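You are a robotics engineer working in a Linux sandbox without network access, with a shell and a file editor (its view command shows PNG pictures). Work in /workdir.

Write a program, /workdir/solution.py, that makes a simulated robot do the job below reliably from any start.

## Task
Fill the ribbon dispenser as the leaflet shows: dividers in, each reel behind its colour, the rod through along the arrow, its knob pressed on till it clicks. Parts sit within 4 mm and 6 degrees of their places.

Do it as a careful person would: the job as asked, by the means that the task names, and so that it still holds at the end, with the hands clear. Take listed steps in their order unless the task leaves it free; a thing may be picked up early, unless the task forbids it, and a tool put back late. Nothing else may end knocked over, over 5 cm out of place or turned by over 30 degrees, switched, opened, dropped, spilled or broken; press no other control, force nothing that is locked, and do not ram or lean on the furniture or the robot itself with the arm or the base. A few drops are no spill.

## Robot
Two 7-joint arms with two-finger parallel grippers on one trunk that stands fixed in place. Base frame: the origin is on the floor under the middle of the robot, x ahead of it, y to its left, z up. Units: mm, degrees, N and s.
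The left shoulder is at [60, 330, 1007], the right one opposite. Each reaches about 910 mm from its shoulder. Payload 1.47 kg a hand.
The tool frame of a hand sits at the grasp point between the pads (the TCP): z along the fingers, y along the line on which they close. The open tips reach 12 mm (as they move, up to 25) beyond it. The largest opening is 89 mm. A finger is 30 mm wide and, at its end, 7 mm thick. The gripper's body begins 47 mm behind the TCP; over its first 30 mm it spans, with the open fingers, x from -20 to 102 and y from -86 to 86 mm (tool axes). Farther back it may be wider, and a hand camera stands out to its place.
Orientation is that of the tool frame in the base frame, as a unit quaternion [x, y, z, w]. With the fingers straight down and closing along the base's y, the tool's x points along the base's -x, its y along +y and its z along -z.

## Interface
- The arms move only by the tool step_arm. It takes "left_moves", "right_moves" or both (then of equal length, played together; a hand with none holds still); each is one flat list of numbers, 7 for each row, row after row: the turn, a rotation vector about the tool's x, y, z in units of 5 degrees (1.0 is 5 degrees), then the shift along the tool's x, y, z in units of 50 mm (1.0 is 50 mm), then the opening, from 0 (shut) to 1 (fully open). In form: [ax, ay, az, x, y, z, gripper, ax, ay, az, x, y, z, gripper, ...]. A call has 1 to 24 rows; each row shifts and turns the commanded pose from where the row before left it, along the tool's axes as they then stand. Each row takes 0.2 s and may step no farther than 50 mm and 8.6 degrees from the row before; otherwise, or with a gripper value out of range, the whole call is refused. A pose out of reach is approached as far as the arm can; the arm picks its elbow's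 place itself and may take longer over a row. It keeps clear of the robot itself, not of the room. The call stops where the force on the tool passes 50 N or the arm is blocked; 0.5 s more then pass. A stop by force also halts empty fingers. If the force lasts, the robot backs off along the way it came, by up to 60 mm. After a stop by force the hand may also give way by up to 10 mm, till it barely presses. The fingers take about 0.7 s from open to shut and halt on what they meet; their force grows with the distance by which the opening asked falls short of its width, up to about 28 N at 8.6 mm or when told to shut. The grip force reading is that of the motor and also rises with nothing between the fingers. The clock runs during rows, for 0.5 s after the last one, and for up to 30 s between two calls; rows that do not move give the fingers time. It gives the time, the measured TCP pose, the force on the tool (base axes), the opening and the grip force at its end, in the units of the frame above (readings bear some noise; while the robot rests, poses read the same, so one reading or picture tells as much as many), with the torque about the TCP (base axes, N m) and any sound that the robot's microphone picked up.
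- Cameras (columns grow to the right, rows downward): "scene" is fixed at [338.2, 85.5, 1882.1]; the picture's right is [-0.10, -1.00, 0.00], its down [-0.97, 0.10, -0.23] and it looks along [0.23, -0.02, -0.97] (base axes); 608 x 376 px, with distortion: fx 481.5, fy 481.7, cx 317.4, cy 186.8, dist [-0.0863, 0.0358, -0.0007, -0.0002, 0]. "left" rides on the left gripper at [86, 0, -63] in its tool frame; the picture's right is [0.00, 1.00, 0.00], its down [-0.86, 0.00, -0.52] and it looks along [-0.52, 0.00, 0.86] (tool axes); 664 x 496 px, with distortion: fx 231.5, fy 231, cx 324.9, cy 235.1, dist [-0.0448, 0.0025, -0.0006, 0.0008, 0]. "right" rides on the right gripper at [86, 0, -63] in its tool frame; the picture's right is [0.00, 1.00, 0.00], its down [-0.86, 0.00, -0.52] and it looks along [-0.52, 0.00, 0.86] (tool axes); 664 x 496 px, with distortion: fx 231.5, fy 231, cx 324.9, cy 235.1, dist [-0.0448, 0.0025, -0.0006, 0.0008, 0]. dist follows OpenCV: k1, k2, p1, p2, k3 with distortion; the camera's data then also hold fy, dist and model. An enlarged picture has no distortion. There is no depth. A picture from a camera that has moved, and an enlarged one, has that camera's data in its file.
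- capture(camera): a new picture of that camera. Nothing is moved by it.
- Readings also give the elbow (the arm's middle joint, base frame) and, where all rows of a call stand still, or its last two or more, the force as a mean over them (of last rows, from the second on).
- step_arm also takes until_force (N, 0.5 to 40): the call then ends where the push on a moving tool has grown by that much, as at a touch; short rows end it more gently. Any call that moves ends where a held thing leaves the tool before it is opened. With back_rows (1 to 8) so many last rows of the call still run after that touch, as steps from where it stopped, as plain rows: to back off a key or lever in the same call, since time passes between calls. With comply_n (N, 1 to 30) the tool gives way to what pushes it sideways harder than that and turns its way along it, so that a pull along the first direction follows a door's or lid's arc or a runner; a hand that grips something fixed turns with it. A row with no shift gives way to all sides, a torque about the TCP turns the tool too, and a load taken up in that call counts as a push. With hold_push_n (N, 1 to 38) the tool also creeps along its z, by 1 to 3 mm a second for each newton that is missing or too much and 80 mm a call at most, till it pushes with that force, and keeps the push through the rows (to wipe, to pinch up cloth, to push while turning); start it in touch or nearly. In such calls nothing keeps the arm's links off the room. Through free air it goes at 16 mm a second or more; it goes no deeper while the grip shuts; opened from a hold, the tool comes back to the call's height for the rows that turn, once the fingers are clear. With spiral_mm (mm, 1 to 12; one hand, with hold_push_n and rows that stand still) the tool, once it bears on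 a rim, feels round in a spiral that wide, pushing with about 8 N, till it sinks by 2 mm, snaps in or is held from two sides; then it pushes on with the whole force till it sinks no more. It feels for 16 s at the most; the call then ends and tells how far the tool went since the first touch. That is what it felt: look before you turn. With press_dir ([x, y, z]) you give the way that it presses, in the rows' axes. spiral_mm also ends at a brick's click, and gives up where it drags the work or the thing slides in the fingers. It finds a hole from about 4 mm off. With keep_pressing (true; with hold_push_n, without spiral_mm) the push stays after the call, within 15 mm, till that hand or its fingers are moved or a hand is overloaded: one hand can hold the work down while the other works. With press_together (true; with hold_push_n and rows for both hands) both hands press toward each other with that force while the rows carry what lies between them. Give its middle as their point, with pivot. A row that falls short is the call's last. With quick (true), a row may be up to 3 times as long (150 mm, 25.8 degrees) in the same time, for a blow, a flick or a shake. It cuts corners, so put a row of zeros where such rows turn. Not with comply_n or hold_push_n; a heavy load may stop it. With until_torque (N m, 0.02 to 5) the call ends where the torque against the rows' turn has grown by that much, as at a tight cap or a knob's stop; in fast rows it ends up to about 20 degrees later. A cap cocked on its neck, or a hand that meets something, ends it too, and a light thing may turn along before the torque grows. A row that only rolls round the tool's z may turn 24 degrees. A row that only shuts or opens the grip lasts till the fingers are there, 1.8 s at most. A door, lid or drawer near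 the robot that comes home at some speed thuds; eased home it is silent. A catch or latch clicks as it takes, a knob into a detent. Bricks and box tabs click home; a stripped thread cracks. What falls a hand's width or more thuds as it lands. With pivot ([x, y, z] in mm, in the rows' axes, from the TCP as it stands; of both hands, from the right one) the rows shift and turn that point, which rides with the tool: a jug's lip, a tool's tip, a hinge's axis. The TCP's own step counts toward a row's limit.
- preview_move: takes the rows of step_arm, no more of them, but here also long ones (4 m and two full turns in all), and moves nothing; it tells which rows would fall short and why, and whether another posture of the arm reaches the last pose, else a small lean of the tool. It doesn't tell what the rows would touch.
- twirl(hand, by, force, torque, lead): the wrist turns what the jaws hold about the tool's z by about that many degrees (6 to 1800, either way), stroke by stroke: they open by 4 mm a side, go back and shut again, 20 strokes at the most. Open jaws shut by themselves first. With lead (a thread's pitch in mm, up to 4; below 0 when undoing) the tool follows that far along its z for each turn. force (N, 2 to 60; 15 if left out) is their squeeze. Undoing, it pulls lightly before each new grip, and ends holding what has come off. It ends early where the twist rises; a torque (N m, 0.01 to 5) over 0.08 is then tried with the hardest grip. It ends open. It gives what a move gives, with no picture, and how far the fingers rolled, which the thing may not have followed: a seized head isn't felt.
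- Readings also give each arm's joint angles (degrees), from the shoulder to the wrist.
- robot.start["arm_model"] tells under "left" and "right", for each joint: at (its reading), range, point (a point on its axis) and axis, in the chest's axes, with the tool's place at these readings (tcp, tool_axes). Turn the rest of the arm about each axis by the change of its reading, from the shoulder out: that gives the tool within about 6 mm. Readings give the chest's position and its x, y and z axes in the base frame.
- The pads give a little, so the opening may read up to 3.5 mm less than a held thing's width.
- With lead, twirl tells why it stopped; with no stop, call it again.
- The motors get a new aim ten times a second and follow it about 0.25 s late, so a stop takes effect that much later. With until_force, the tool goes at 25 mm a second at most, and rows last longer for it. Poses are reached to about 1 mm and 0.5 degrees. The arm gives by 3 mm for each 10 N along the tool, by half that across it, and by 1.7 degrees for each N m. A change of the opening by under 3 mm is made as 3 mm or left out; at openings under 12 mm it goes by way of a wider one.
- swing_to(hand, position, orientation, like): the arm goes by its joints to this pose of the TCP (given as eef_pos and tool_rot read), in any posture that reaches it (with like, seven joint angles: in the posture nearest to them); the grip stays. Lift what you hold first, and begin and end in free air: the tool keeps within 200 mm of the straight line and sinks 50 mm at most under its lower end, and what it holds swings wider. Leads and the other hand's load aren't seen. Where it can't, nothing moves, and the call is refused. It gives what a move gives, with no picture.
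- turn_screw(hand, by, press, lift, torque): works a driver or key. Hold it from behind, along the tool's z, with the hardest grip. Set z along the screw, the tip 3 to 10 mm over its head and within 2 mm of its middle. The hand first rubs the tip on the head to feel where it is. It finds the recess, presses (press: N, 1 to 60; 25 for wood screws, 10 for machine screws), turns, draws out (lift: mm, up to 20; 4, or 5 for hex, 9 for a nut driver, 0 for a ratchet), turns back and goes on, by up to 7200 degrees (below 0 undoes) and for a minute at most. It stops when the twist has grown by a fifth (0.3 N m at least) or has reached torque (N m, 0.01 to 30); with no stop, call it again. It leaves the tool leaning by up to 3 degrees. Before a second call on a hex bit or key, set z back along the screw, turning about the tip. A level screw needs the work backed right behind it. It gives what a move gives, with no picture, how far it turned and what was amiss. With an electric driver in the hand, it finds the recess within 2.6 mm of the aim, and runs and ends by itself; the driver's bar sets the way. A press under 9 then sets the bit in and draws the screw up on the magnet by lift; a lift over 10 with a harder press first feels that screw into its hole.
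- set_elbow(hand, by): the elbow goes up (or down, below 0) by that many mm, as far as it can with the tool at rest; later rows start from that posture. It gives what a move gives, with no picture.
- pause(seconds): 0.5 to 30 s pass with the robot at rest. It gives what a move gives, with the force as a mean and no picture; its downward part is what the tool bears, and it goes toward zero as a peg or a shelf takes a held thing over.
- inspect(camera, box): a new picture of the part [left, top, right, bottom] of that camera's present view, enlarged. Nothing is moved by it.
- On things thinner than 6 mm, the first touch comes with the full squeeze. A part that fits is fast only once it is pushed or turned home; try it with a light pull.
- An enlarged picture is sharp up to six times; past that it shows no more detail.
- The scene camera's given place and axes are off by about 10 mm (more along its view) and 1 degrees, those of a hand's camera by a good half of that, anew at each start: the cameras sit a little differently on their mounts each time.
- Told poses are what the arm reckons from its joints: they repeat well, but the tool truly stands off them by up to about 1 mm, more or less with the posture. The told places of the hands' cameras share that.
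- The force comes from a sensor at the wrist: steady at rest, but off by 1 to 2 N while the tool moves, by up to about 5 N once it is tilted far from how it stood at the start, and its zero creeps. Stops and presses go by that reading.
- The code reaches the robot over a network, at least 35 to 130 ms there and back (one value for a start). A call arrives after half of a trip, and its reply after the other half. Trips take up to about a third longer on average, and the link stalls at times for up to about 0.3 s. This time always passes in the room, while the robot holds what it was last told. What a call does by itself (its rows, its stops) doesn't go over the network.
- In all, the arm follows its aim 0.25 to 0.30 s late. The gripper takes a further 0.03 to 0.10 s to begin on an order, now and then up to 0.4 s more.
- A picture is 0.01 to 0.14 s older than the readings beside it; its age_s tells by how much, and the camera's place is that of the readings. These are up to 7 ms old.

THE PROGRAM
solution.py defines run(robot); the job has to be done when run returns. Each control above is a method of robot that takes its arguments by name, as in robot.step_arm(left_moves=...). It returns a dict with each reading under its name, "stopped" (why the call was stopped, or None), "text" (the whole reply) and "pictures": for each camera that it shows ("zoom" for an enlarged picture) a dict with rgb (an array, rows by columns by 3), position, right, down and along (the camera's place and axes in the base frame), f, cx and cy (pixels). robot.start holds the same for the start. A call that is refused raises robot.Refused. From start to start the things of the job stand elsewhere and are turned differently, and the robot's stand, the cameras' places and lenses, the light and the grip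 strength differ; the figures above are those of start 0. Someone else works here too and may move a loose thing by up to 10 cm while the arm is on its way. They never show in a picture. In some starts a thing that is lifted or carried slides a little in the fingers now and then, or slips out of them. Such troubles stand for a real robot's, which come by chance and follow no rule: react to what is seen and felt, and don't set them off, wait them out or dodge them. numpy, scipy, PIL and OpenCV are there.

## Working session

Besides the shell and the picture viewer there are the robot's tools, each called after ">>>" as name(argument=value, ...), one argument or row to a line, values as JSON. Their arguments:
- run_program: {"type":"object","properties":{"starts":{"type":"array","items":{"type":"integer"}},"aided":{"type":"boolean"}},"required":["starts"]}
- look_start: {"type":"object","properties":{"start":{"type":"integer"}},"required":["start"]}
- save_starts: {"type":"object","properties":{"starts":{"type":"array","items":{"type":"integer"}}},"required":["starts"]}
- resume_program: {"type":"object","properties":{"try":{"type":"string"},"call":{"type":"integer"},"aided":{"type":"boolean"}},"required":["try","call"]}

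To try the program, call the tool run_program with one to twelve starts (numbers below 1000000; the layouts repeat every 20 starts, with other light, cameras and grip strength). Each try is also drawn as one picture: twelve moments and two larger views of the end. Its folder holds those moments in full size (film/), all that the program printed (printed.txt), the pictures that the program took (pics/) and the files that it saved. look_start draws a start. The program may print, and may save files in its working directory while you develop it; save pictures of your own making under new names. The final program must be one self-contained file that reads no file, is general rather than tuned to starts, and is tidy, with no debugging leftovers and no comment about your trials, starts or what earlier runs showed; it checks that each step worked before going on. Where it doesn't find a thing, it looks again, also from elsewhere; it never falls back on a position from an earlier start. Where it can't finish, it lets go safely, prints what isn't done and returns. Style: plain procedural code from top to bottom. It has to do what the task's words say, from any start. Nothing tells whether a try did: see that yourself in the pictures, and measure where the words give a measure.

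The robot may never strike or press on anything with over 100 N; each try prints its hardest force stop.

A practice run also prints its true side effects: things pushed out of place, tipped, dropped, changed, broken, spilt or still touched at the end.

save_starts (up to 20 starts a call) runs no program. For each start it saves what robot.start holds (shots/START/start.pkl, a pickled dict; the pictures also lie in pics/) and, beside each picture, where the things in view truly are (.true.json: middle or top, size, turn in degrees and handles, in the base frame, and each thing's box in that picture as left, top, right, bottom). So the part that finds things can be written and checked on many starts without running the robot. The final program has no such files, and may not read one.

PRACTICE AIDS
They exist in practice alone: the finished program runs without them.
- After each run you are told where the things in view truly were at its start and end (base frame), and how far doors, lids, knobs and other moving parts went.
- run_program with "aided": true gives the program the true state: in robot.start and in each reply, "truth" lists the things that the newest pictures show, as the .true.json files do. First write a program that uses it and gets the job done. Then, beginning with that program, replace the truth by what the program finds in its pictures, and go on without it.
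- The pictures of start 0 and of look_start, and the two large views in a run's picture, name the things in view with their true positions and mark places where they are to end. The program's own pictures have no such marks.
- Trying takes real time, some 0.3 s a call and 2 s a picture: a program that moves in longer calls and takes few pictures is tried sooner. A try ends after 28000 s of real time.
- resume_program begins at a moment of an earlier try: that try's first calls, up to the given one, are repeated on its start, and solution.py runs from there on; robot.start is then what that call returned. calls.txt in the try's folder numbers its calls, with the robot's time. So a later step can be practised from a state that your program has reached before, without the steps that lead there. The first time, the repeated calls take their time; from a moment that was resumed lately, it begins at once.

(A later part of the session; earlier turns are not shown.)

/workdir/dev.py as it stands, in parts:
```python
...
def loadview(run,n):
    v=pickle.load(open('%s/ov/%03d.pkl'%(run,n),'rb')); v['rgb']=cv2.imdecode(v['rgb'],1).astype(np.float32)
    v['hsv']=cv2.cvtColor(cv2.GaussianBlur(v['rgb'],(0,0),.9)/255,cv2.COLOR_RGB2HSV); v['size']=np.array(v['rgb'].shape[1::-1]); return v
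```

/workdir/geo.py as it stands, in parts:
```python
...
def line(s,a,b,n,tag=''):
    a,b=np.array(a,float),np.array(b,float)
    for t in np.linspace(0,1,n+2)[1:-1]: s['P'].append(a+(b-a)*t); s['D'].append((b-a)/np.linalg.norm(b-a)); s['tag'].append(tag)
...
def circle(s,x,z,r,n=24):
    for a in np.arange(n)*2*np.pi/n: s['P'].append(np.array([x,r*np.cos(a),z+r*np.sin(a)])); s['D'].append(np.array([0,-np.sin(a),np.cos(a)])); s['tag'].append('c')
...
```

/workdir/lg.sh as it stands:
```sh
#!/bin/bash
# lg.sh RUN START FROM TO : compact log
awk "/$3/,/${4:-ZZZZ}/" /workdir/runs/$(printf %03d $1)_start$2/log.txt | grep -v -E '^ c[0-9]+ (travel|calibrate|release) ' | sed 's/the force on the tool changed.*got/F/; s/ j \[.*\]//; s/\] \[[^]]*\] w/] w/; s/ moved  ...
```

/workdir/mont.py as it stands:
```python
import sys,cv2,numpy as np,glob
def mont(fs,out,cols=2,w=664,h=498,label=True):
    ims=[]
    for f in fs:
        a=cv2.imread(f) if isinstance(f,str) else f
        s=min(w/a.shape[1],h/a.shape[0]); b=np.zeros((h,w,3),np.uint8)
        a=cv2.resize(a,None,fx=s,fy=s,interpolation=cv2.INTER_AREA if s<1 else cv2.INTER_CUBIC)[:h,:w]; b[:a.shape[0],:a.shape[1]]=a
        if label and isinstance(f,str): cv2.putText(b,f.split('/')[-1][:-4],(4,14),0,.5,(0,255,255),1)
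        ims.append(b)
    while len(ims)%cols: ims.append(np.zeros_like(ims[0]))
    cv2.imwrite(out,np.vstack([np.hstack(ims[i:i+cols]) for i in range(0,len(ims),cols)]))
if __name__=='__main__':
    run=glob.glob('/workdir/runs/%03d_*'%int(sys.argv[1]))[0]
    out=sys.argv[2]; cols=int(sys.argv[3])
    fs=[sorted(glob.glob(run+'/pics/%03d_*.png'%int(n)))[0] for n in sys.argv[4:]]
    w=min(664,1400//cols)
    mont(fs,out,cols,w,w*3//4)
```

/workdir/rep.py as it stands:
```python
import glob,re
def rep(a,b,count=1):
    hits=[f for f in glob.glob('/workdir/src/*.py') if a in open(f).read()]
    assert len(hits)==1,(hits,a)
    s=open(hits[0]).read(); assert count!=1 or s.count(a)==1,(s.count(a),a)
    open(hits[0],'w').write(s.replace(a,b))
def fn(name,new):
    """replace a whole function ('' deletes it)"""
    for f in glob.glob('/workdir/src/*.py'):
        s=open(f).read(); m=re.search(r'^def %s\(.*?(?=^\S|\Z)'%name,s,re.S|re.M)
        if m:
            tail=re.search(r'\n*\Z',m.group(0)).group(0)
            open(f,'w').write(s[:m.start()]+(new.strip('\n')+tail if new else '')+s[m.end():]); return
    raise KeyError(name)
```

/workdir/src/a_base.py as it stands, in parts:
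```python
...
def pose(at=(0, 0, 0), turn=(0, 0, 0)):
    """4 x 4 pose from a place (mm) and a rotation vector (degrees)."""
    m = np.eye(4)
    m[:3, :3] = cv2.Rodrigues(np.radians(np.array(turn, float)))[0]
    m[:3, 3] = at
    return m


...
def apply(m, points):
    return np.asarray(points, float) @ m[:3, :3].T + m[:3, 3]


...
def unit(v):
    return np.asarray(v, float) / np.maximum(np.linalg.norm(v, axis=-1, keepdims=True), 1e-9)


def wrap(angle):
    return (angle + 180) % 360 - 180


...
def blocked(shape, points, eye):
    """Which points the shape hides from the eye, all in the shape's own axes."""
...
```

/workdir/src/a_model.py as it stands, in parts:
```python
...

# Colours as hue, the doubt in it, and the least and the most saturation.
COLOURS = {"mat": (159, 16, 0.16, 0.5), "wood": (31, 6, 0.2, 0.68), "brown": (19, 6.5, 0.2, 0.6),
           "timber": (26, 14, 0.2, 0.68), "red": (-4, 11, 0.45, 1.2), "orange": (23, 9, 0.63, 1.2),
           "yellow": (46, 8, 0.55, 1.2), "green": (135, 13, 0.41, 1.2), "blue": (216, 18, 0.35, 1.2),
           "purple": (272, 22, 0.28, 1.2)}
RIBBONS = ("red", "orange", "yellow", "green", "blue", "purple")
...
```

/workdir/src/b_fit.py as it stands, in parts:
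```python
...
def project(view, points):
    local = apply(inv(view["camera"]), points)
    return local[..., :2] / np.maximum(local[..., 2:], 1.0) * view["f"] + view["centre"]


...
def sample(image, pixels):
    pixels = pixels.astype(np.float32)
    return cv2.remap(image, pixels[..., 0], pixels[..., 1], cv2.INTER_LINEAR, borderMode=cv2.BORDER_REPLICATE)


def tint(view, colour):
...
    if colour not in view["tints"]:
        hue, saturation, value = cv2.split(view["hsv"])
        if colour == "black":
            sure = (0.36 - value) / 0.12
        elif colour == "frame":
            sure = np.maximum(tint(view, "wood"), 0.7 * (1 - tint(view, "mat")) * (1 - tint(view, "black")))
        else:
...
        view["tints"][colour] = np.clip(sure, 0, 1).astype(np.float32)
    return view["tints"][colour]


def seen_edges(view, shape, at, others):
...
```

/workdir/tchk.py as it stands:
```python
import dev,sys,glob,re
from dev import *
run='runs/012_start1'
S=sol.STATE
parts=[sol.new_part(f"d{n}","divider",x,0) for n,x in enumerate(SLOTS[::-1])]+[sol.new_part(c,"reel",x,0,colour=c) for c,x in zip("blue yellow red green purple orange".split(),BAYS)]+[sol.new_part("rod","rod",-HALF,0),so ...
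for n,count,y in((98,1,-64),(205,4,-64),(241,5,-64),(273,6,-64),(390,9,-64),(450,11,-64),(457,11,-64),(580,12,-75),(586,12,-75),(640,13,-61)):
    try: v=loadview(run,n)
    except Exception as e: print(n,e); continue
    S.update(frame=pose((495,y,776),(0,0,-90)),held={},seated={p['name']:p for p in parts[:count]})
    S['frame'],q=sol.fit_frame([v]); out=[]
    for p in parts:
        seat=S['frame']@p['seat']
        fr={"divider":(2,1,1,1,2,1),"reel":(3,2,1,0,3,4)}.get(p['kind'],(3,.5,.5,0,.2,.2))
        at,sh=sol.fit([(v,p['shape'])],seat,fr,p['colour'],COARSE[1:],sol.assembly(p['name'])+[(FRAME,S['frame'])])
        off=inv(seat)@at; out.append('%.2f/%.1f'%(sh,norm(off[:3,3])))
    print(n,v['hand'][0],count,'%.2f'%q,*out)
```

>>> run_program(
  starts=[2,3,10,0],
  aided=true,
)

```text
start 2: the program ran to its end; ended at 589 s after 366 calls; force stops 0; side effects: none; picture: runs/013_start2/film.png
truly, at the start (base frame, mm): dispenser frame middle [521.0, 53.0, 768.0], turned -1.0 degrees; ribbon divider middle [587.0, 426.0, 768.0], turned -90.0 degrees; ribbon divider middle [587.0, 378.0, 768.0], turned -90.0 degrees; ribbon divider middle [587.0, 330.0, 768.0], turned -90.0 degrees; ribbon divider middle [587.0, 282.0, 768.0], turned -90.0 degrees; ribbon divider middle [587.0, 234.0, 768.0], turned -90.0 degrees; blue satin reel middle [557.0, -260.0, 771.0], turned -180.0 degrees; yellow satin reel middle [447.0, -335.0, 771.0], turned -180.0 degrees; red satin reel middle [447.0, -185.0, 771.0], turned -180.0 degrees; green satin reel middle [557.0, -185.0, 771.0], turned -180.0 degrees; purple satin reel middle [557.0, -335.0, 771.0], turned -180.0 degrees; orange satin reel middle [447.0, -260.0, 771.0], turned -180.0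 degrees; ribbon rod middle [494.0, 330.0, 763.0], turned 0.0 degrees; rod end knob middle [435.0, 290.0, 762.0], turned -82.0 degrees; white reel tray middle [517.0, -260.0, 746.0], turned -90.0 degrees; pink parts tray middle [535.0, 330.0, 752.0], turned -90.0 degrees
truly, at the end (base frame, mm): dispenser frame middle [546.0, 26.0, 768.0], turned -90.0 degrees; ribbon divider middle [661.0, 100.0, 763.0], turned -120.0 degrees; ribbon divider middle [640.0, -40.0, 763.0], turned -90.0 degrees; ribbon divider middle [440.0, 20.0, 763.0], turned -120.0 degrees; ribbon divider middle [440.0, -60.0, 763.0], turned -120.0 degrees; ribbon divider middle [661.0, 20.0, 763.0], turned -120.0 degrees; blue satin reel middle [557.0, -260.0, 771.0], turned -180.0 degrees; yellow satin reel middle [447.0, -335.0, 771.0], turned -180.0 degrees; red satin reel middle [447.0, -185.0, 771.0], turned -180.0 degrees; green satin reel middle [557.0, -185.0, 771.0], turned -180.0 degrees; purple satin reel middle [557.0, -335.0, 771.0], turned -180.0 degrees; orange satin reel middle [447.0, -260.0, 771.0], turned -180.0 degrees; ribbon rod middle [494.0, 330.0, 763.0], turned 0.0 degrees; rod end knob middle [435.0, 290.0, 762.0], turned -85.0 degrees; pink parts tray middle [535.0, 330.0, 752.0], turned -90.0 degrees; ribbon dispenser leaflet middle [829.0, 74.0, 873.0], turned -95.0 degrees
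Trouble: the frame slipped out.
Trouble: the divider 1 does not sit in the fingers as it should.
Trouble: the divider 1 does not sit in the fingers as it should.
Trouble: the divider 1 does not sit in the fingers as it should.
Trouble: the divider 1 does not sit in the fingers as it should.
Trouble: the divider 1 does not sit in the fingers as it should.
Trouble: the divider 1 is not to be found.
Trouble: the divider 1 is not to be found.
Stopped: the divider 1 does not go into its place. Not done: divider 1, divider 2, divider 3, divider 4, divider 5, blue reel, yellow reel, red reel, green reel, purple reel, orange reel, rod, knob.

start 3: the program ran to its end; ended at 1326 s after 863 calls; force stops 0; side effects: none; picture: runs/013_start3/film.png
truly, at the start (base frame, mm): dispenser frame middle [538.0, -88.0, 768.0], turned 14.0 degrees; ribbon divider middle [637.0, 276.0, 768.0], turned -90.0 degrees; ribbon divider middle [637.0, 228.0, 768.0], turned -90.0 degrees; ribbon divider middle [637.0, 180.0, 768.0], turned -90.0 degrees; ribbon divider middle [637.0, 132.0, 768.0], turned -90.0 degrees; ribbon divider middle [637.0, 84.0, 768.0], turned -90.0 degrees; blue satin reel middle [620.0, -410.0, 771.0], turned -180.0 degrees; yellow satin reel middle [510.0, -485.0, 771.0], turned -180.0 degrees; red satin reel middle [510.0, -335.0, 771.0], turned -180.0 degrees; green satin reel middle [620.0, -335.0, 771.0], turned -180.0 degrees; purple satin reel middle [620.0, -485.0, 771.0], turned -180.0 degrees; orange satin reel middle [510.0, -410.0, 771.0], turned -180.0 degrees; ribbon rod middle [544.0, 180.0, 763.0], turned 0.0 degrees; rod end knob middle [485.0, 140.0, 762.0], turned -82.0 degrees; pink parts tray middle [585.0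, 180.0, 752.0], turned -90.0 degrees; white reel tray middle [580.0, -410.0, 746.0], turned -90.0 degrees
truly, at the end (base frame, mm): dispenser frame middle [495.0, -123.0, 768.0], turned -90.0 degrees; ribbon divider middle [494.0, -85.0, 773.0], turned -90.0 degrees; ribbon divider middle [494.0, -123.0, 773.0], turned -90.0 degrees; ribbon divider middle [495.0, -161.0, 773.0], turned -90.0 degrees; ribbon divider middle [495.0, -199.0, 773.0], turned -90.0 degrees; ribbon divider middle [494.0, -47.0, 773.0], turned -90.0 degrees; blue satin reel middle [497.0, -29.0, 776.0], turned -180.0 degrees; yellow satin reel middle [495.0, -67.0, 776.0], turned 180.0 degrees; red satin reel middle [494.0, -104.0, 776.0], turned -180.0 degrees; green satin reel middle [495.0, -142.0, 776.0], turned -179.0 degrees; purple satin reel middle [495.0, -180.0, 776.0], turned -180.0 degrees; orange satin reel middle [495.0, -219.0, 776.0], turned -180.0 degrees; ribbon rod middle [495.0, -121.0, 775.0], turned 0.0 degrees; rod end knob middle [581.0, -118.0, 751.0], turned 150.0 degrees; white reel tray middle [582.0, -410.0, 746.0], turned -90.0 degrees; pink parts tray middle [582.0, 180.0, 752.0], turned -90.0 degrees
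Trouble: the right arm does not reach [ 369. -101.  874.].
Trouble: the knob is not to be found.
Trouble: the knob is not to be found.
Trouble: the knob is not to be found.
Trouble: the knob is not to be found.
Trouble: the knob is not to be found.
Trouble: the knob is not to be found.
Trouble: the knob is not to be found.
Stopped: the knob does not go into its place. Not done: knob.

start 10: the program ran to its end; ended at 1249 s after 770 calls; force stops 0; side effects: none; picture: runs/013_start10/film.png
truly, at the start (base frame, mm): dispenser frame middle [467.0, 32.0, 768.0], turned 102.0 degrees; ribbon divider middle [585.0, 430.0, 768.0], turned -91.0 degrees; ribbon divider middle [584.0, 382.0, 768.0], turned -91.0 degrees; ribbon divider middle [583.0, 334.0, 768.0], turned -91.0 degrees; ribbon divider middle [582.0, 286.0, 768.0], turned -91.0 degrees; ribbon divider middle [582.0, 238.0, 768.0], turned -91.0 degrees; blue satin reel middle [589.0, -254.0, 771.0], turned 180.0 degrees; yellow satin reel middle [479.0, -329.0, 771.0], turned 180.0 degrees; red satin reel middle [479.0, -179.0, 771.0], turned 180.0 degrees; green satin reel middle [589.0, -179.0, 771.0], turned 180.0 degrees; purple satin reel middle [589.0, -329.0, 771.0], turned 180.0 degrees; orange satin reel middle [479.0, -254.0, 771.0], turned 180.0 degrees; ribbon rod middle [490.0, 335.0, 763.0], turned -1.0 degrees; rod end knob middle [431.0, 296.0, 762.0], turned -83.0 degrees; white reel tray middle [549.0, -254.0, 746.0], turned -90.0 degrees; pink parts tray middle [531.0, 334.0, 752.0], turned -91.0 degrees
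truly, at the end (base frame, mm): dispenser frame middle [542.0, 30.0, 768.0], turned -90.0 degrees; ribbon divider middle [541.0, 106.0, 773.0], turned -90.0 degrees; ribbon divider middle [542.0, 30.0, 773.0], turned -90.0 degrees; ribbon divider middle [541.0, -8.0, 773.0], turned -90.0 degrees; ribbon divider middle [542.0, -46.0, 773.0], turned -90.0 degrees; ribbon divider middle [542.0, 68.0, 773.0], turned -90.0 degrees; blue satin reel middle [543.0, 125.0, 776.0], turned -180.0 degrees; yellow satin reel middle [542.0, 87.0, 776.0], turned -180.0 degrees; red satin reel middle [542.0, 48.0, 776.0], turned -180.0 degrees; green satin reel middle [543.0, 11.0, 776.0], turned -180.0 degrees; purple satin reel middle [541.0, -27.0, 776.0], turned 0.0 degrees; orange satin reel middle [541.0, -65.0, 776.0], turned -180.0 degrees; ribbon rod middle [541.0, 32.0, 775.0], turned 0.0 degrees; rod end knob middle [441.0, 120.0, 751.0], turned -110.0 degrees; white reel tray middle [549.0, -254.0, 746.0], turned -90.0 degrees; pink parts tray middle [531.0, 334.0, 752.0], turned -91.0 degrees
Trouble: the divider 1 slipped out.
Trouble: the divider 5 slipped out.
Trouble: the knob did not get to its place.
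Trouble: the knob is not to be found.
Trouble: the knob is not to be found.
Trouble: the knob is not to be found.
Trouble: the knob is not to be found.
Trouble: the knob is not to be found.
Trouble: the knob is not to be found.
Stopped: the knob does not go into its place. Not done: knob.

start 0: the program ran to its end; ended at 1622 s after 1014 calls; force stops 0; side effects: none; picture: runs/013_start0/film.png
truly, at the start (base frame, mm): dispenser frame middle [581.0, -10.0, 768.0], turned 153.0 degrees; ribbon divider middle [687.0, 426.0, 768.0], turned -90.0 degrees; ribbon divider middle [687.0, 378.0, 768.0], turned -90.0 degrees; ribbon divider middle [687.0, 330.0, 768.0], turned -90.0 degrees; ribbon divider middle [687.0, 282.0, 768.0], turned -90.0 degrees; ribbon divider middle [687.0, 234.0, 768.0], turned -90.0 degrees; blue satin reel middle [670.0, -260.0, 771.0], turned -180.0 degrees; yellow satin reel middle [560.0, -335.0, 771.0], turned -180.0 degrees; red satin reel middle [560.0, -185.0, 771.0], turned -180.0 degrees; green satin reel middle [670.0, -185.0, 771.0], turned -180.0 degrees; purple satin reel middle [670.0, -335.0, 771.0], turned -180.0 degrees; orange satin reel middle [560.0, -260.0, 771.0], turned -180.0 degrees; ribbon rod middle [594.0, 330.0, 763.0], turned 0.0 degrees; rod end knob middle [535.0, 290.0, 762.0], turned -82.0 degrees
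truly, at the end (base frame, mm): dispenser frame middle [535.0, 25.0, 768.0], turned -86.0 degrees; ribbon divider middle [531.0, 101.0, 773.0], turned -86.0 degrees; ribbon divider middle [533.0, 62.0, 773.0], turned -86.0 degrees; ribbon divider middle [538.0, -14.0, 773.0], turned -86.0 degrees; ribbon divider middle [540.0, -51.0, 773.0], turned -86.0 degrees; ribbon divider middle [536.0, 24.0, 773.0], turned -86.0 degrees; blue satin reel middle [528.0, 119.0, 776.0], turned -176.0 degrees; yellow satin reel middle [532.0, 81.0, 776.0], turned -176.0 degrees; red satin reel middle [535.0, 43.0, 776.0], turned -176.0 degrees; green satin reel middle [538.0, 5.0, 776.0], turned -177.0 degrees; purple satin reel middle [539.0, -33.0, 776.0], turned 3.0 degrees; orange satin reel middle [540.0, -71.0, 776.0], turned -26.0 degrees; ribbon rod middle [536.0, 27.0, 775.0], turned 4.0 degrees; rod end knob middle [660.0, 23.0, 751.0], turned 0.0 degrees; white reel tray middle [632.0, -260.0, 746.0], turned -90.0 degrees; pink parts tray middle [635.0, 329.0, 752.0], turned -90.0 degrees
Trouble: the blue reel has slid in the fingers.
the blue reel did not get to its place
Trouble: the fingers met something beside the blue reel.
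Trouble: the fingers met something beside the blue reel.
Trouble: the fingers met something beside the blue reel.
Trouble: the frame is not where it was.
the blue reel did not get to its place
Trouble: the orange reel has slid in the fingers.
Trouble: the orange reel has slid in the fingers.
Trouble: the knob is not to be found.
Trouble: the knob is not to be found.
Trouble: the knob is not to be found.
Trouble: the knob is not to be found.
Trouble: the knob is not to be found.
Trouble: the knob is not to be found.
Trouble: the knob is not to be found.
Stopped: the knob does not go into its place. Not done: knob.
```

```bash
cd /workdir; for d in runs/013_*; do echo $d; ls -la --time-style=full-iso $d/ov/006.pkl $d/log.txt | awk '{print $7}'; done
```

```text
runs/013_start0
06:47:06.372419712
06:33:01.863629460
runs/013_start10
06:43:53.204412651
06:33:03.654424963
runs/013_start2
06:38:54.252401725
06:33:03.956626015
runs/013_start3
06:45:17.720415740
06:33:04.706301111
```

```bash
cd /workdir; ./lg.sh 13 2 "move_frame" "put_down" | grep -v -E "TRUE.*(tray|leaflet|reel)" | cut -c1-150 | head -48
```

```text
>> move_frame
 fit9 locate_frame FRAME pics [58] q0.93 [520.7 52.5 775.7|0.0 -0.1 -1.0] vs [-0.3 -0.5 -0.3] yaw -1.0 tilt 0
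 c59 move_frame l: [521. 53.3 817.8] h-1 err [ 0.32 0.76 -0.26] w 88.7 F [0.2, 0.1, -0.1] 
 c60 move_frame l: [520.9 51.8 768.3] h-1 err [ 0.22 -0.74 0.24] w 88.7 F [0.1, 0.1, -0.1] 
 c61 move_frame l: [520.7 51.9 768.2] h-1 w 74.0 F [0.2, -0.2, -0.1] 
 ! call 62 stopped in row 6 (left hand): the held thing left the tool; the commanded pose is now the measured one []
 c62 move_frame l: [545. 25.6 786.7] h-5 err [ 0.29 -0.4 0.31] w 9.5 F [0.0, -1.0, 0.9] STOP
PRINT Trouble: the frame slipped out.
>> let_go
>> move_frame
 TRUE 70 dispenser frame [528.0, 60.0, 768.0] -5.0 0 was [521. 53. 768.]
 fit10 locate_frame FRAME pics [70] q0.94 [527.8 60.0 775.6|0.0 -0.1 -5.3] vs [-0.2 0. -0.4] yaw -5.0 tilt 0
 c71 move_frame l: [527.7 59.8 818. ] h-5 err [-0.1 -0.22 0.05] w 88.7 F [0.0, -0.3, -0.4] 
 c72 move_frame l: [527.6 59.4 767.8] h-5 err [-0.2 -0.62 -0.15] w 88.7 F [0.2, 0.0, 0.0] 
 c73 move_frame l: [527.6 59.5 768. ] h-5 w 74.0 F [0.0, -0.3, -0.1] 
 c74 move_frame l: [545.1 25.8 786.7] h-90 err [ 0.39 -0.2 0.31] w 74.0 F [0.2, -0.3, -2.2] 
 ! call 75 stopped in row 7 (left hand): F []
 c75 move_frame l: [545.6 25.7 770.4] h-90 err [ 0.69 -0.2 2.86] w 74.0 F [0.1, -0.1, -1.9] STOP
 TRUE 81 dispenser frame [546.0, 26.0, 768.0] -90.0 0 was [528. 60. 768.]
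 fit11 locate_frame FRAME pics [81] q0.92 [545.6 25.3 776.1|-0.0 0.0 -89.9] vs [-0.4 -0.7 0.1] yaw -90.0 tilt 0
>> insert_divider divider 1
>> find divider 1
 fit12 recognise DIVIDER pics [85] q1.07 [586.6 281.7 771.4|0.0 0.4 89.9] vs [-0.4 -0.3 0.4] yaw -90.0 tilt 0
<< find [586.6 281.7 771.4|0.0 0.4 89.9]
>> take left divider 1
 fit13 take DIVIDER pics [88] q0.97 [587.0 281.9 770.8|0.0 -0.2 -90.0] vs [ 0. -0.1 -0.2] yaw -90.0 tilt 0
 c89 take l: [580.9 281.5 827.3] h-0 err [-0.01 -0.45 -0.3 ] w 27.5 F [0.4, -0.2, -0.2] 
 c90 take l: [580.7 282.3 787.9] h0 err [-0.21 0.35 0.3 ] w 27.5 F [0.2, 0.2, 0.2] 
 c91 take l: [580.7 282.3 787.8] h0 w 4.1 F [0.2, 0.3, 0.2] 
 c93 carry l: [539. -51.9 851.2] h-0 err [-0.43 -1.15 -1.58] w 4.1 F [0.2, -0.1, -0.1] 
 c96 insert_divider l: [538.8 -51.4 820.6] h-0 err [-0.64 -0.64 -0.49] w 4.1 F [0.2, -0.1, 0.1] 
 TRUE 97 ribbon divider [545.0, -51.0, 801.0] -90.0 0 was [587. 234. 768.]
 fit14 locate_frame FRAME pics [97] q0.91 [545.9 25.8 775.5|0.0 -0.0 -89.8] vs [-0.1 -0.2 -0.5] yaw -90.0 tilt 0
 fit15 insert_divider FRAME pics [97, 98] q0.93 [545.9 25.8 775.5|0.0 -0.1 -89.8] vs [-0.1 -0.3 -0.5] yaw -90.0 tilt 0
 fit16 locate_frame FRAME pics [99] q0.81 [545.8 25.3 775.5|0.0 -0.1 -89.8] vs [-0.2 -0.7 -0.5] yaw -90.0 tilt 0
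 fit17 witness FRAME pics [99, 100] q0.86 [545.8 25.6 775.2|0.0 -0.0 -89.8] vs [-0.2 -0.4 -0.8] yaw -90.0 tilt 0
 fit18 regard DIVIDER pics [100] q0.24 [544.9 -51.4 803.6|-0.0 0.2 -90.1] vs [-0.1 -0.3 -0.4] yaw -90.0 tilt 0
PRINT Trouble: the divider 1 does not sit in the fingers as it should.
>> let_go
>> free_spot left divider 1
<< free_spot [440.0 -60.0 765.8|0.0 0.0 -120.0]
>> put_down left
```

```bash
cd /workdir; python - <<'E'
from mont import mont
import glob,cv2,dev,numpy as np
g=lambda r,p:sorted(glob.glob('runs/013_start%d/ov/'%r+p))[-1]
v=dev.loadview('runs/013_start2',100)
t=dev.tint(v,'brown'); h=v['hsv']
im=lambda a:cv2.cvtColor(np.uint8(np.clip(a,0,1)*255),cv2.COLOR_GRAY2BGR)
mont([g(2,'f018_100.jpg'),im(t),im((dev.wrap(h[...,0])+10)/50),im(h[...,1])],'my/a.png',4,350,263)
print(h[220:260:10,300:380:20].round(2).reshape(-1,3).T)
E
./lg.sh 13 3 "press_knob" "PRINT" | grep -v -E "TRUE.*(tray|leaflet|reel|divider)" | cut -c1-150 | head -40
```

```text
[[65.12 54.03 52.17 79.06 76.49 51.5  52.91 54.17 60.15 80.33 65.49 54.53 78.43 58.91 71.25 44.34]
 [ 0.1   0.12  0.12  0.2   0.14  0.1   0.1   0.17  0.14  0.12  0.16  0.09  0.13  0.1   0.16  0.09]
 [ 0.13  0.13  0.15  0.1   0.13  0.13  0.13  0.1   0.12  0.13  0.12  0.15  0.13  0.12  0.12  0.27]]
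>> press_knob knob
>> find knob
 fit116 recognise KNOB pics [479] q1.03 [487.2 115.9 755.2|130.8 89.9 160.8] vs [ 0.2 -0.1 1.2] yaw 90.0 tilt 180
 c480 find l: [468.4 176.6 929.8] h-0 err [-0.55 0.78 -0.29] w 88.8 F [0.1, -0.1, 0.4] 
 fit117 recognise KNOB pics [479, 481] q1.04 [487.3 116.0 755.2|150.0 89.8 178.6] vs [ 0.3 -0. 1.2] yaw 90.0 tilt 180
<< find [487.3 116.0 755.2|150.0 89.8 178.6]
>> set_up knob
>> free_spot left knob
<< free_spot [580.0 -120.0 751.1|0.0 0.0 -120.0]
>> take left knob
 fit118 take KNOB pics [484] q0.78 [487.9 116.0 755.1|109.9 89.8 -151.0] vs [ 0.9 -0. 1.1] yaw 90.0 tilt 180
 c485 take l: [486. 130.5 813.6] h99 err [0.38 0.13 0.08] w 38.0 F [0.2, -0.3, 0.3] 
 c486 take l: [485.6 129.6 773.9] h99 err [-0.02 -0.77 0.38] w 37.6 F [0.1, -0.4, 0.3] 
 c487 take l: [485.8 129.9 774.5] h99 w 22.0 F [1.1, -0.3, 2.0] 
>> put_down left
 c490 carry l: [ 590.4 -102.9 834.8] h-120 err [ 0.65 0.25 -0.3 ] w 22.0 F [0.3, -0.4, -0.2] 
 TRUE 491 rod end knob [581.0, -120.0, 821.0] 148.0 90 was [487. 116. 754.]
 fit119 regard KNOB pics [491] q0.81 [580.3 -120.7 818.8|0.3 -5.2 -119.8] vs [-0.7 -0.7 -2.2] yaw 148.0 tilt 90
 c492 put_down l: [ 589.7 -102.9 787.8] h-120 err [ 0.25 0.73 -1.02] w 22.0 F [0.1, -0.2, -0.2] 
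 ! call 493 stopped in row 9 (left hand): F []
 c493 put_down l: [ 590.1 -103.9 767.7] h-120 err [ 0.65 -0.27 1.88] w 22.0 F [-0.2, -0.4, 0.7] STOP
>> find knob
 TRUE 501 rod end knob [581.0, -118.0, 751.0] 150.0 90 was [ 581. -120. 821.]
 fit120 recognise KNOB pics [502] q0.64 [580.8 -116.6 755.4|0.0 0.0 60.3] vs [-0.2 1.4 4.4] yaw 150.0 tilt 90
 c503 find r: [ 469.1 -176. 929.8] h0 err [-0.05 0.33 -0.34] w 88.8 F [0.7, -1.0, -0.7] 
 fit121 recognise KNOB pics [502, 504] q0.48 [579.0 -116.9 756.4|0.0 0.0 150.2] vs [-2. 1.1 5.4] yaw 150.0 tilt 90
 fit122 recognise KNOB pics [510] q0.35 [583.2 -117.0 756.1|-0.0 0.0 176.4] vs [2.2 1. 5.1] yaw 150.0 tilt 90
 fit123 recognise KNOB pics [516] q0.44 [580.0 -118.3 754.6|104.2 90.0 179.2] vs [-1. -0.3 3.6] yaw 150.0 tilt 90
 fit124 recognise KNOB pics [527] q0.39 [580.0 -121.3 754.4|122.2 90.0 -163.7] vs [-1. -3.3 3.4] yaw 150.0 tilt 90
 fit125 recognise KNOB pics [538] q0.32 [427.5 -802.0 756.1|-0.0 -0.0 0.1] vs [-153.5 -684. 5.1] yaw 150.0 tilt 90
PRINT Trouble: the knob is not to be found.
>> press_knob knob
>> find knob
 fit127 recognise KNOB pics [552] q0.63 [580.2 -116.2 755.5|0.0 0.0 60.2] vs [-0.8 1.8 4.5] yaw 150.0 tilt 90
 c553 find r: [ 468.2 -176.1 930.2] h-0 err [-0.8 0.14 0.01] w 88.8 F [0.4, -1.3, -0.4] 
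 fit128 recognise KNOB pics [552, 554] q0.40 [579.7 -117.1 755.6|-0.0 -0.1 60.6] vs [-1.3 0.9 4.6] yaw 150.0 tilt 90
 fit129 recognise KNOB pics [560] q0.43 [583.7 -116.0 754.7|-114.1 90.0 -54.2] vs [2.7 2. 3.7] yaw 150.0 tilt 90
 fit130 recognise KNOB pics [566] q0.47 [579.9 -118.3 754.5|96.7 90.0 171.5] vs [-1.1 -0.3 3.5] yaw 150.0 tilt 90
 fit131 recognise KNOB pics [577] q0.35 [580.7 -121.4 754.3|-147.7 90.0 -133.1] vs [-0.3 -3.4 3.3] yaw 150.0 tilt 90
 fit132 recognise KNOB pics [588] q0.26 [425.6 -803.7 756.1|0.0 0.0 44.6] vs [-155.4 -685.7 5.1] yaw 150.0 tilt 90
```

View /workdir/my/a.png

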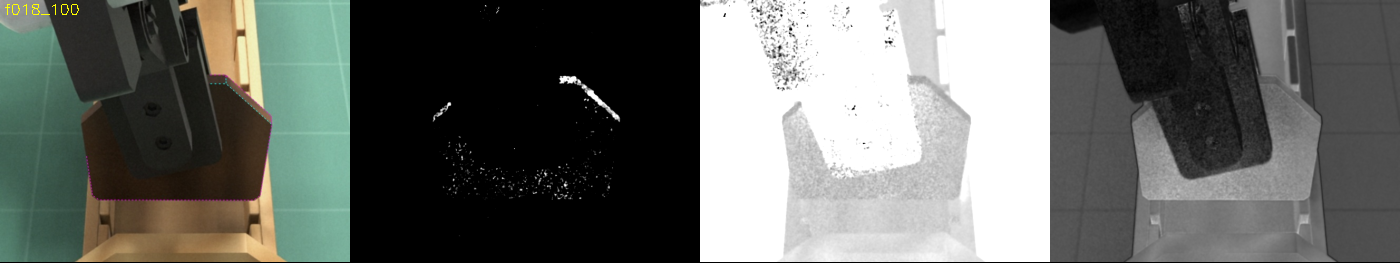

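```bash
cd /workdir; cat > tcol.py <<'E'
import dev,glob,pickle
from dev import *
rng=np.random.default_rng(0)
def tpose(t):
    c=np.array(t['centre']); n=t['name']
    if 'divider' in n and t['tilt']<4: return DIVIDER,pose(c+(0,0,3),(0,0,t['yaw'])),'divider'
    if 'knob' in n and abs(t['tilt']-90)<4: return KNOB,pose(c,(0,0,t['yaw']+90)),'knob'
    if 'frame' in n: return FRAME,pose(c+(0,0,8),(0,0,t['yaw'])),'frame'
    if 'ribbon rod' in n: return ROD,pose(c,(0,0,t['yaw']-90))@pose((-118.3,0,0)),'rod'
    if 'satin' in n and abs(t['tilt']-90)<4: return REEL,pose(c,(0,0,t['yaw']+90)),n.split()[0]
out={}
for run in sorted(glob.glob('runs/01[123]_*')):
    fs=sorted(glob.glob(run+'/ov/*.pkl'))[8:]
    for f in rng.choice(fs,min(len(fs),45),replace=False):
        v=loadview(run,int(f.split('/')[-1][:-4]))
        things=[p for p in map(tpose,v['truth']) if p]
        eye=v['camera'][:3,3]
        for i,(s,M,k) in enumerate(things):
            if k=='frame': P=np.c_[rng.uniform(-108,108,40),rng.uniform(-22,22,40),np.full(40,-25.9)]
            elif k=='divider': P=np.c_[np.sign(apply(inv(M),eye)[0])*np.full(40,2.1),rng.choice([-1,1],40)*rng.uniform(9,22,40),rng.uniform(-6,8,40)]
            else:
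                e=apply(inv(M),eye); a=np.arctan2(e[2],e[1])+rng.uniform(-.7,.7,40); r={'knob':11.1,'rod':11.1}.get(k,23.6); x=rng.uniform(-5,5,40)-9*(k=='rod'); P=np.c_[x,r*np.cos(a),r*np.sin(a)]
            W=apply(M,P); u=project(v,W); ok=((u>5)&(u<v['size']-5)).all(1)
            if k=='divider' and abs(unit(apply(inv(M),eye))[0])<.3: continue
            for s2,M2 in [(a,b) for a,b,_ in things]+v['hidden by']:
                ok[ok]=~blocked(s2,apply(inv(M2),W[ok]),apply(inv(M2),eye))
            if ok.sum()>12: out.setdefault(k,[]).append((*np.median(np.c_[wrap(sample(v['hsv'],u[ok][None])[0][:,0]-60)+60,sample(v['hsv'],u[ok][None])[0][:,1:]],0),int(run.split('start')[1])))
pickle.dump(out,open('my/col.pkl','wb'))
for k,a in out.items():
    a=np.array(a); print(k,len(a),*[np.percentile(a[:,i],[1,5,50,95,99]) for i in range(3)])
E
python tcol.py; python - <<'E'
import pickle,numpy as np,cv2
o=pickle.load(open('/workdir/my/col.pkl','rb')); im=np.full((400,1200,3),255,np.uint8)
for k,c in(('frame',(0,180,255)),('rod',(255,0,0)),('divider',(0,0,0)),('knob',(0,0,255)),('orange',(0,180,0))):
    for h,s,v,_ in o[k]:
        cv2.circle(im,(int(np.clip(h,0,49)*8),int(399-s*400)),1,c,-1); cv2.circle(im,(400+int(np.clip(h,0,49)*8),int(399-v*399)),1,c,-1); cv2.circle(im,(800+int(s*399),int(399-v*399)),1,c,-1)
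for x in range(0,1200,80): cv2.line(im,(x,0),(x,400),(200,200,200) if x%400 else (0,0,0))
for y in range(0,400,80): cv2.line(im,(0,y),(1200,y),(200,200,200))
cv2.imwrite('/workdir/my/a.png',im)
E
```

```text
divider 434 [-82.35  -2.73  26.17  50.06 138.22] [0.35 0.43 0.59 0.72 0.78] [0.13 0.16 0.25 0.59 0.82]
frame 181 [23.64 27.33 30.12 32.05 33.2 ] [0.3  0.33 0.44 0.48 0.54] [0.24 0.35 0.57 0.87 0.93]
blue 137 [213.81 217.3  219.12 222.34 223.49] [0.45 0.53 0.66 0.69 0.7 ] [0.29 0.44 0.86 1.   1.  ]
yellow 126 [35.38 43.87 54.57 64.1  67.22] [0.38 0.44 0.61 0.75 0.8 ] [0.22 0.33 0.89 0.98 0.99]
red 143 [-5.14 -4.93 -3.74 -1.83  0.99] [0.5  0.62 0.69 0.74 0.75] [0.42 0.52 0.81 0.95 0.97]
green 134 [129.36 131.26 137.44 140.07 140.78] [0.29 0.37 0.52 0.56 0.58] [0.25 0.33 0.69 0.81 0.86]
rod 102 [ 18.77  20.27  22.56  33.52 229.07] [0.08 0.19 0.4  0.51 0.52] [0.1  0.12 0.41 0.49 0.52]
knob 114 [18.74 19.92 21.64 24.05 25.41] [0.18 0.35 0.42 0.49 0.53] [0.1  0.17 0.47 0.6  0.61]
purple 100 [-93.31 -92.8  -90.9  -88.76 -80.07] [0.29 0.34 0.49 0.52 0.53] [0.32 0.41 0.76 0.89 0.95]
orange 87 [19.78 23.23 28.03 33.89 36.19] [0.44 0.5  0.65 0.76 0.78] [0.48 0.61 0.87 0.96 0.99]
```

View /workdir/my/a.png

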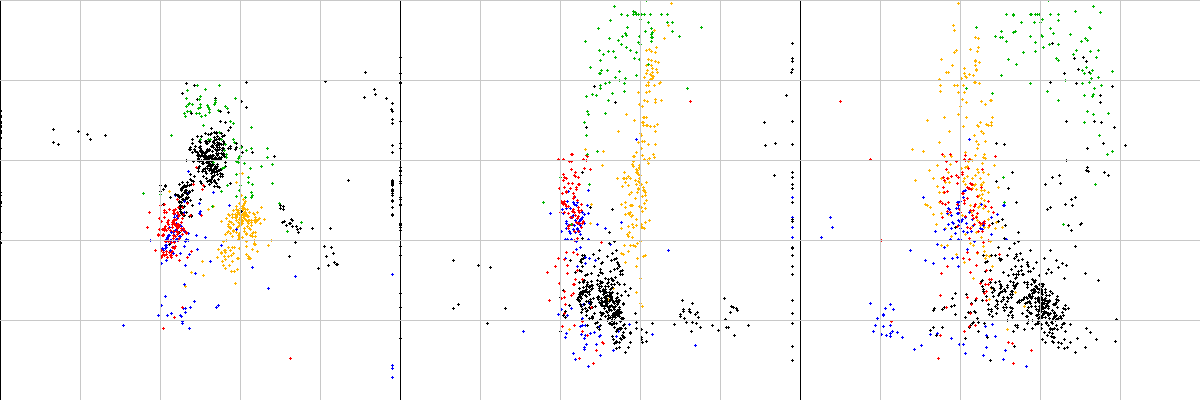

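```bash
cd /workdir; python - <<'E'
from rep import *
rep('''# Colours as hue, the doubt in it, and the least and the most saturation.
COLOURS = {"mat": (159, 16, 0.16, 0.5), "wood": (31, 6, 0.2, 0.68), "brown": (19, 6.5, 0.2, 0.6),
           "timber": (26, 14, 0.2, 0.68), "red": (-4, 11, 0.45, 1.2), "orange": (23, 9, 0.63, 1.2),
           "yellow": (46, 8, 0.55, 1.2), "green": (135, 13, 0.41, 1.2), "blue": (216, 18, 0.35, 1.2),
           "purple": (272, 22, 0.28, 1.2)}''','''# Colours as hue, the doubt in it, and the least and the most saturation.
COLOURS = {"mat": (159, 16, 0.16, 0.5), "wood": (31, 6, 0.2, 0.68), "brown": (19, 6.5, 0.2, 0.8),
           "timber": (26, 14, 0.2, 0.68), "red": (-4, 11, 0.45, 1.2), "orange": (25, 11, 0.57, 1.2),
           "yellow": (52, 14, 0.48, 1.2), "green": (135, 13, 0.41, 1.2), "blue": (216, 18, 0.35, 1.2),
           "purple": (272, 22, 0.28, 1.2)}''')
fn('tint','''
def tint(view, colour):
    """How surely each pixel has that colour, from 0 to 1. Brown grows yellower in the shade, and orange is brighter."""
    if colour not in view["tints"]:
        hue, saturation, value = cv2.split(view["hsv"])
        if colour == "black":
            sure = (0.36 - value) / 0.12
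        elif colour == "frame":
            sure = np.maximum(tint(view, "wood"), 0.7 * (1 - tint(view, "mat")) * (1 - tint(view, "black")))
        else:
            middle, width, least, most = COLOURS[colour]
            vivid = (saturation * value - 0.33) / 0.06
            hue = hue - 22 * (saturation - 0.4) if colour == "brown" else hue
            sure = np.minimum((width - abs(wrap(hue - middle))) / 3, (saturation - least) / 0.06)
            sure = np.minimum(sure, (most - saturation) / 0.06)
            sure = np.minimum(sure, {"brown": -vivid, "orange": vivid}.get(colour, 1)) + 0.5
        view["tints"][colour] = np.clip(sure, 0, 1).astype(np.float32)
    return view["tints"][colour]
''')
E
python tchk.py
for s in 10 0; do ./lg.sh 13 $s "press_knob" "not to be found" | grep -v -E "TRUE.*(tray|leaflet|reel|divider)" | cut -c1-130 | head -26; done
```

```text
98 l 1 0.71 0.70/0.3 0.09/1.2 0.10/0.3 0.12/0.4 0.13/2.4 0.00/1.6 0.00/0.6 0.00/0.6 0.00/0.7 0.00/0.5 0.02/1.7 0.00/0.7 0.00/0.0
205 l 4 0.82 0.54/0.3 0.91/0.5 0.95/0.2 0.93/0.3 0.20/2.6 0.00/0.4 0.00/0.6 0.00/0.6 0.00/0.6 0.00/0.9 0.00/0.4 0.00/0.7 0.00/0.0
241 l 5 0.87 0.77/0.4 0.80/0.5 0.96/0.2 0.95/0.2 0.89/0.3 0.00/1.2 0.00/0.8 0.00/0.7 0.00/0.5 0.00/0.7 0.00/0.5 0.00/0.7 0.00/0.0
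273 r 6 0.71 0.86/0.4 0.92/0.6 0.96/0.4 0.76/0.3 0.75/0.3 0.84/1.4 0.00/1.4 0.00/0.8 0.00/0.5 0.00/0.7 0.00/0.6 0.00/0.0 0.00/1.9
390 r 9 0.90 0.85/0.3 0.95/0.5 0.89/0.3 0.92/0.3 0.94/0.3 0.79/1.4 0.89/1.1 0.86/0.8 0.65/0.7 0.00/0.8 0.00/0.2 0.07/4.7 0.00/1.9
450 r 11 0.90 0.78/0.3 0.92/0.6 0.84/0.2 0.91/0.3 0.93/0.2 0.80/1.3 0.92/1.1 0.83/0.8 0.67/0.6 0.74/1.2 0.68/1.5 0.20/5.5 0.00/1.9
457 l 11 0.86 0.89/0.4 0.85/0.5 0.94/0.3 0.62/0.1 0.73/0.3 0.98/3.0 0.69/1.6 0.79/1.6 0.70/1.7 0.74/1.0 0.52/0.8 0.00/0.7 0.00/0.0
580 l 12 0.83 0.86/0.3 0.83/0.5 0.92/0.2 0.75/0.2 0.66/0.5 0.96/2.7 0.76/1.4 0.74/1.5 0.68/1.5 0.73/0.9 0.56/0.9 0.44/0.9 0.00/0.0
586 r 12 0.85 0.84/0.3 0.92/0.6 0.85/0.3 0.92/0.3 0.92/0.5 0.81/0.5 0.81/0.8 0.78/0.6 0.70/0.4 0.74/1.1 0.67/1.4 0.71/1.0 0.00/1.9
640 r 13 0.83 0.90/0.5 0.91/0.7 0.88/0.3 0.92/0.5 0.89/0.6 0.76/0.4 0.82/0.6 0.71/0.7 0.69/0.6 0.76/1.2 0.68/1.0 0.58/0.6 0.80/0.9
>> press_knob knob
>> find knob
 fit112 recognise KNOB pics [476] q1.07 [430.7 296.0 758.7|-0.0 -0.0 88.3] vs [ 0.7 -0. -3.3] yaw -86.0 tilt 89
<< find [430.7 296.0 758.7|-0.0 -0.0 88.3]
>> face_hole knob
 fit113 face_hole KNOB pics [481] q1.00 [430.4 297.5 762.2|-0.0 0.9 89.1] vs [0.4 1.5 0.2] yaw -86.0 tilt 89
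 fit114 face_hole KNOB pics [487] q1.00 [431.0 296.3 761.8|0.0 -0.6 -90.9] vs [ 1. 0.3 -0.2] yaw -86.0 tilt 89
<< face_hole [430.7 296.0 758.7|0.0 0.0 -91.7]
>> take right knob
 fit115 take KNOB pics [493] q0.99 [429.9 296.1 761.3|-0.0 0.0 -91.4] vs [-0.1 0.1 -0.7] yaw -86.0 tilt 89
 c494 take r: [429.4 281.5 818. ] h88 err [-0.18 -0.35 0.02] w 38.0 F [0.4, 0.4, -0.1] 
 c495 take r: [430. 281.1 778.5] h88 err [ 0.42 -0.75 0.52] w 38.0 F [0.7, 0.4, -0.2] 
 c496 take r: [430. 281.1 778.8] h88 w 22.0 F [0.7, 0.4, 0.0] 
 c497 carry r: [531. 281.2 839.5] h88 err [-11.1 420.92 -0.28] w 22.0 F [-0.1, 0.3, -0.1] STOP
PRINT Trouble: the knob did not get to its place.
>> let_go
>> free_spot right knob
<< free_spot [440.0 120.0 752.2|0.0 0.0 -120.0]
>> put_down right
 c498 carry r: [434.3 106.6 840. ] h60 err [ 1.76 -0.47 0.22] w 22.0 F [0.6, 0.4, -0.3] 
 TRUE 499 rod end knob [442.0, 119.0, 823.0] -69.0 90 was [431. 296. 762.]
 fit116 regard KNOB pics [499] q0.55 [441.4 119.2 822.0|0.0 1.1 -119.6] vs [-0.6 0.2 -1. ] yaw -69.0 tilt 90
 c500 put_down r: [433.1 107.7 790.1] h60 err [ 0.1 -0.09 -0.46] w 22.0 F [0.1, 0.0, 0.2] 
 c501 put_down r: [433.3 108.2 768. ] h60 err [0.3 0.41 0.44] w 22.0 F [0.4, 0.5, 0.5] 
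>> check right
 TRUE 510 rod end knob [441.0, 120.0, 751.0] -110.0 90 was [442. 119. 823.]
>> press_knob knob
>> find knob
 fit138 recognise KNOB pics [623] q1.05 [534.7 265.0 754.4|110.3 89.8 138.6] vs [-1.3 0. 0.4] yaw 87.0 tilt 180
 c624 find l: [517. 324.6 929.2] h-0 err [-0.25 0. 0.12] w 89.0 F [-0.7, -0.3, -0.2] 
 fit139 recognise KNOB pics [623, 625] q1.03 [535.4 265.2 755.3|121.8 89.8 -160.5] vs [-0.6 0.2 1.3] yaw 87.0 tilt 180
<< find [535.4 265.2 755.3|121.8 89.8 -160.5]
>> set_up knob
>> free_spot left knob
<< free_spot [660.0 20.0 750.4|0.0 0.0 -90.0]
>> take left knob
 fit140 take KNOB pics [628] q0.99 [535.7 265.5 754.8|-175.4 89.9 123.4] vs [-0.3 0.5 0.8] yaw 87.0 tilt 180
 c629 take l: [542.4 252.5 813.7] h-61 err [-0.31 -0.24 0.47] w 38.1 F [-1.0, -0.9, 0.8] 
 c630 take l: [543.2 253.3 773.5] h-61 err [0.49 0.56 0.27] w 38.1 F [-0.8, -0.9, 1.7] 
 c631 take l: [543.3 252.6 774.3] h-61 w 22.1 F [-1.5, -1.2, 3.1] 
>> put_down left
 c633 carry l: [659.6 39.6 834.1] h-90 err [-0.38 0.08 -1.24] w 22.1 F [-0.8, 0.1, -1.5] 
 TRUE 634 rod end knob [660.0, 20.0, 819.0] 0.0 90 was [536. 266. 754.]
 fit141 regard KNOB pics [634] q0.61 [659.6 18.7 817.2|-0.1 -5.9 -89.9] vs [-0.4 -1.3 -1.8] yaw 0.0 tilt 90
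 c635 put_down l: [660.1 38.4 788.8] h-90 err [ 0.12 -0.65 -0.53] w 22.1 F [-1.1, 0.3, -1.1] 
 ! call 636 stopped in row 9 (left hand): F []
 c636 put_down l: [659.6 39.3 767.9] h-90 err [-0.38 0.25 1.57] w 22.1 F [-0.7, 0.0, -0.5] STOP
>> find knob
 TRUE 642 rod end knob [660.0, 23.0, 751.0] 0.0 90 was [660. 20. 819.]
 fit142 recognise KNOB pics [643] q0.44 [661.1 22.4 755.3|0.0 0.0 -99.5] vs [ 1.1 -0.6 4.3] yaw 0.0 tilt 90
 fit143 recognise KNOB pics [647] q0.45 [661.1 24.3 755.4|-0.0 0.0 -7.2] vs [1.1 1.3 4.4] yaw 0.0 tilt 90
 fit144 recognise KNOB pics [653] q0.43 [660.2 22.4 753.7|-47.9 89.9 -33.2] vs [ 0.2 -0.6 2.7] yaw 0.0 tilt 90
```

```bash
cd /workdir; python - <<'E'
from mont import mont
import glob,cv2,dev,numpy as np
g=lambda r,p:sorted(glob.glob('runs/013_start%d/ov/'%r+p))[-1]
im=lambda a:cv2.cvtColor(np.uint8(np.clip(a,0,1)*255),cv2.COLOR_GRAY2BGR)
L=[]
for s,n in((3,502),(0,643),(3,504)):
    v=dev.loadview('runs/013_start%d'%s,n); h=v['hsv']
    L+=[g(s,'f*_%d.jpg'%n),im(dev.tint(v,'brown')),im((dev.wrap(h[...,0]-60)+60)/100),im(dev.tint(v,'mat'))]
mont(L,'my/a.png',4,300,225)
E
```

```text
(no output)
```

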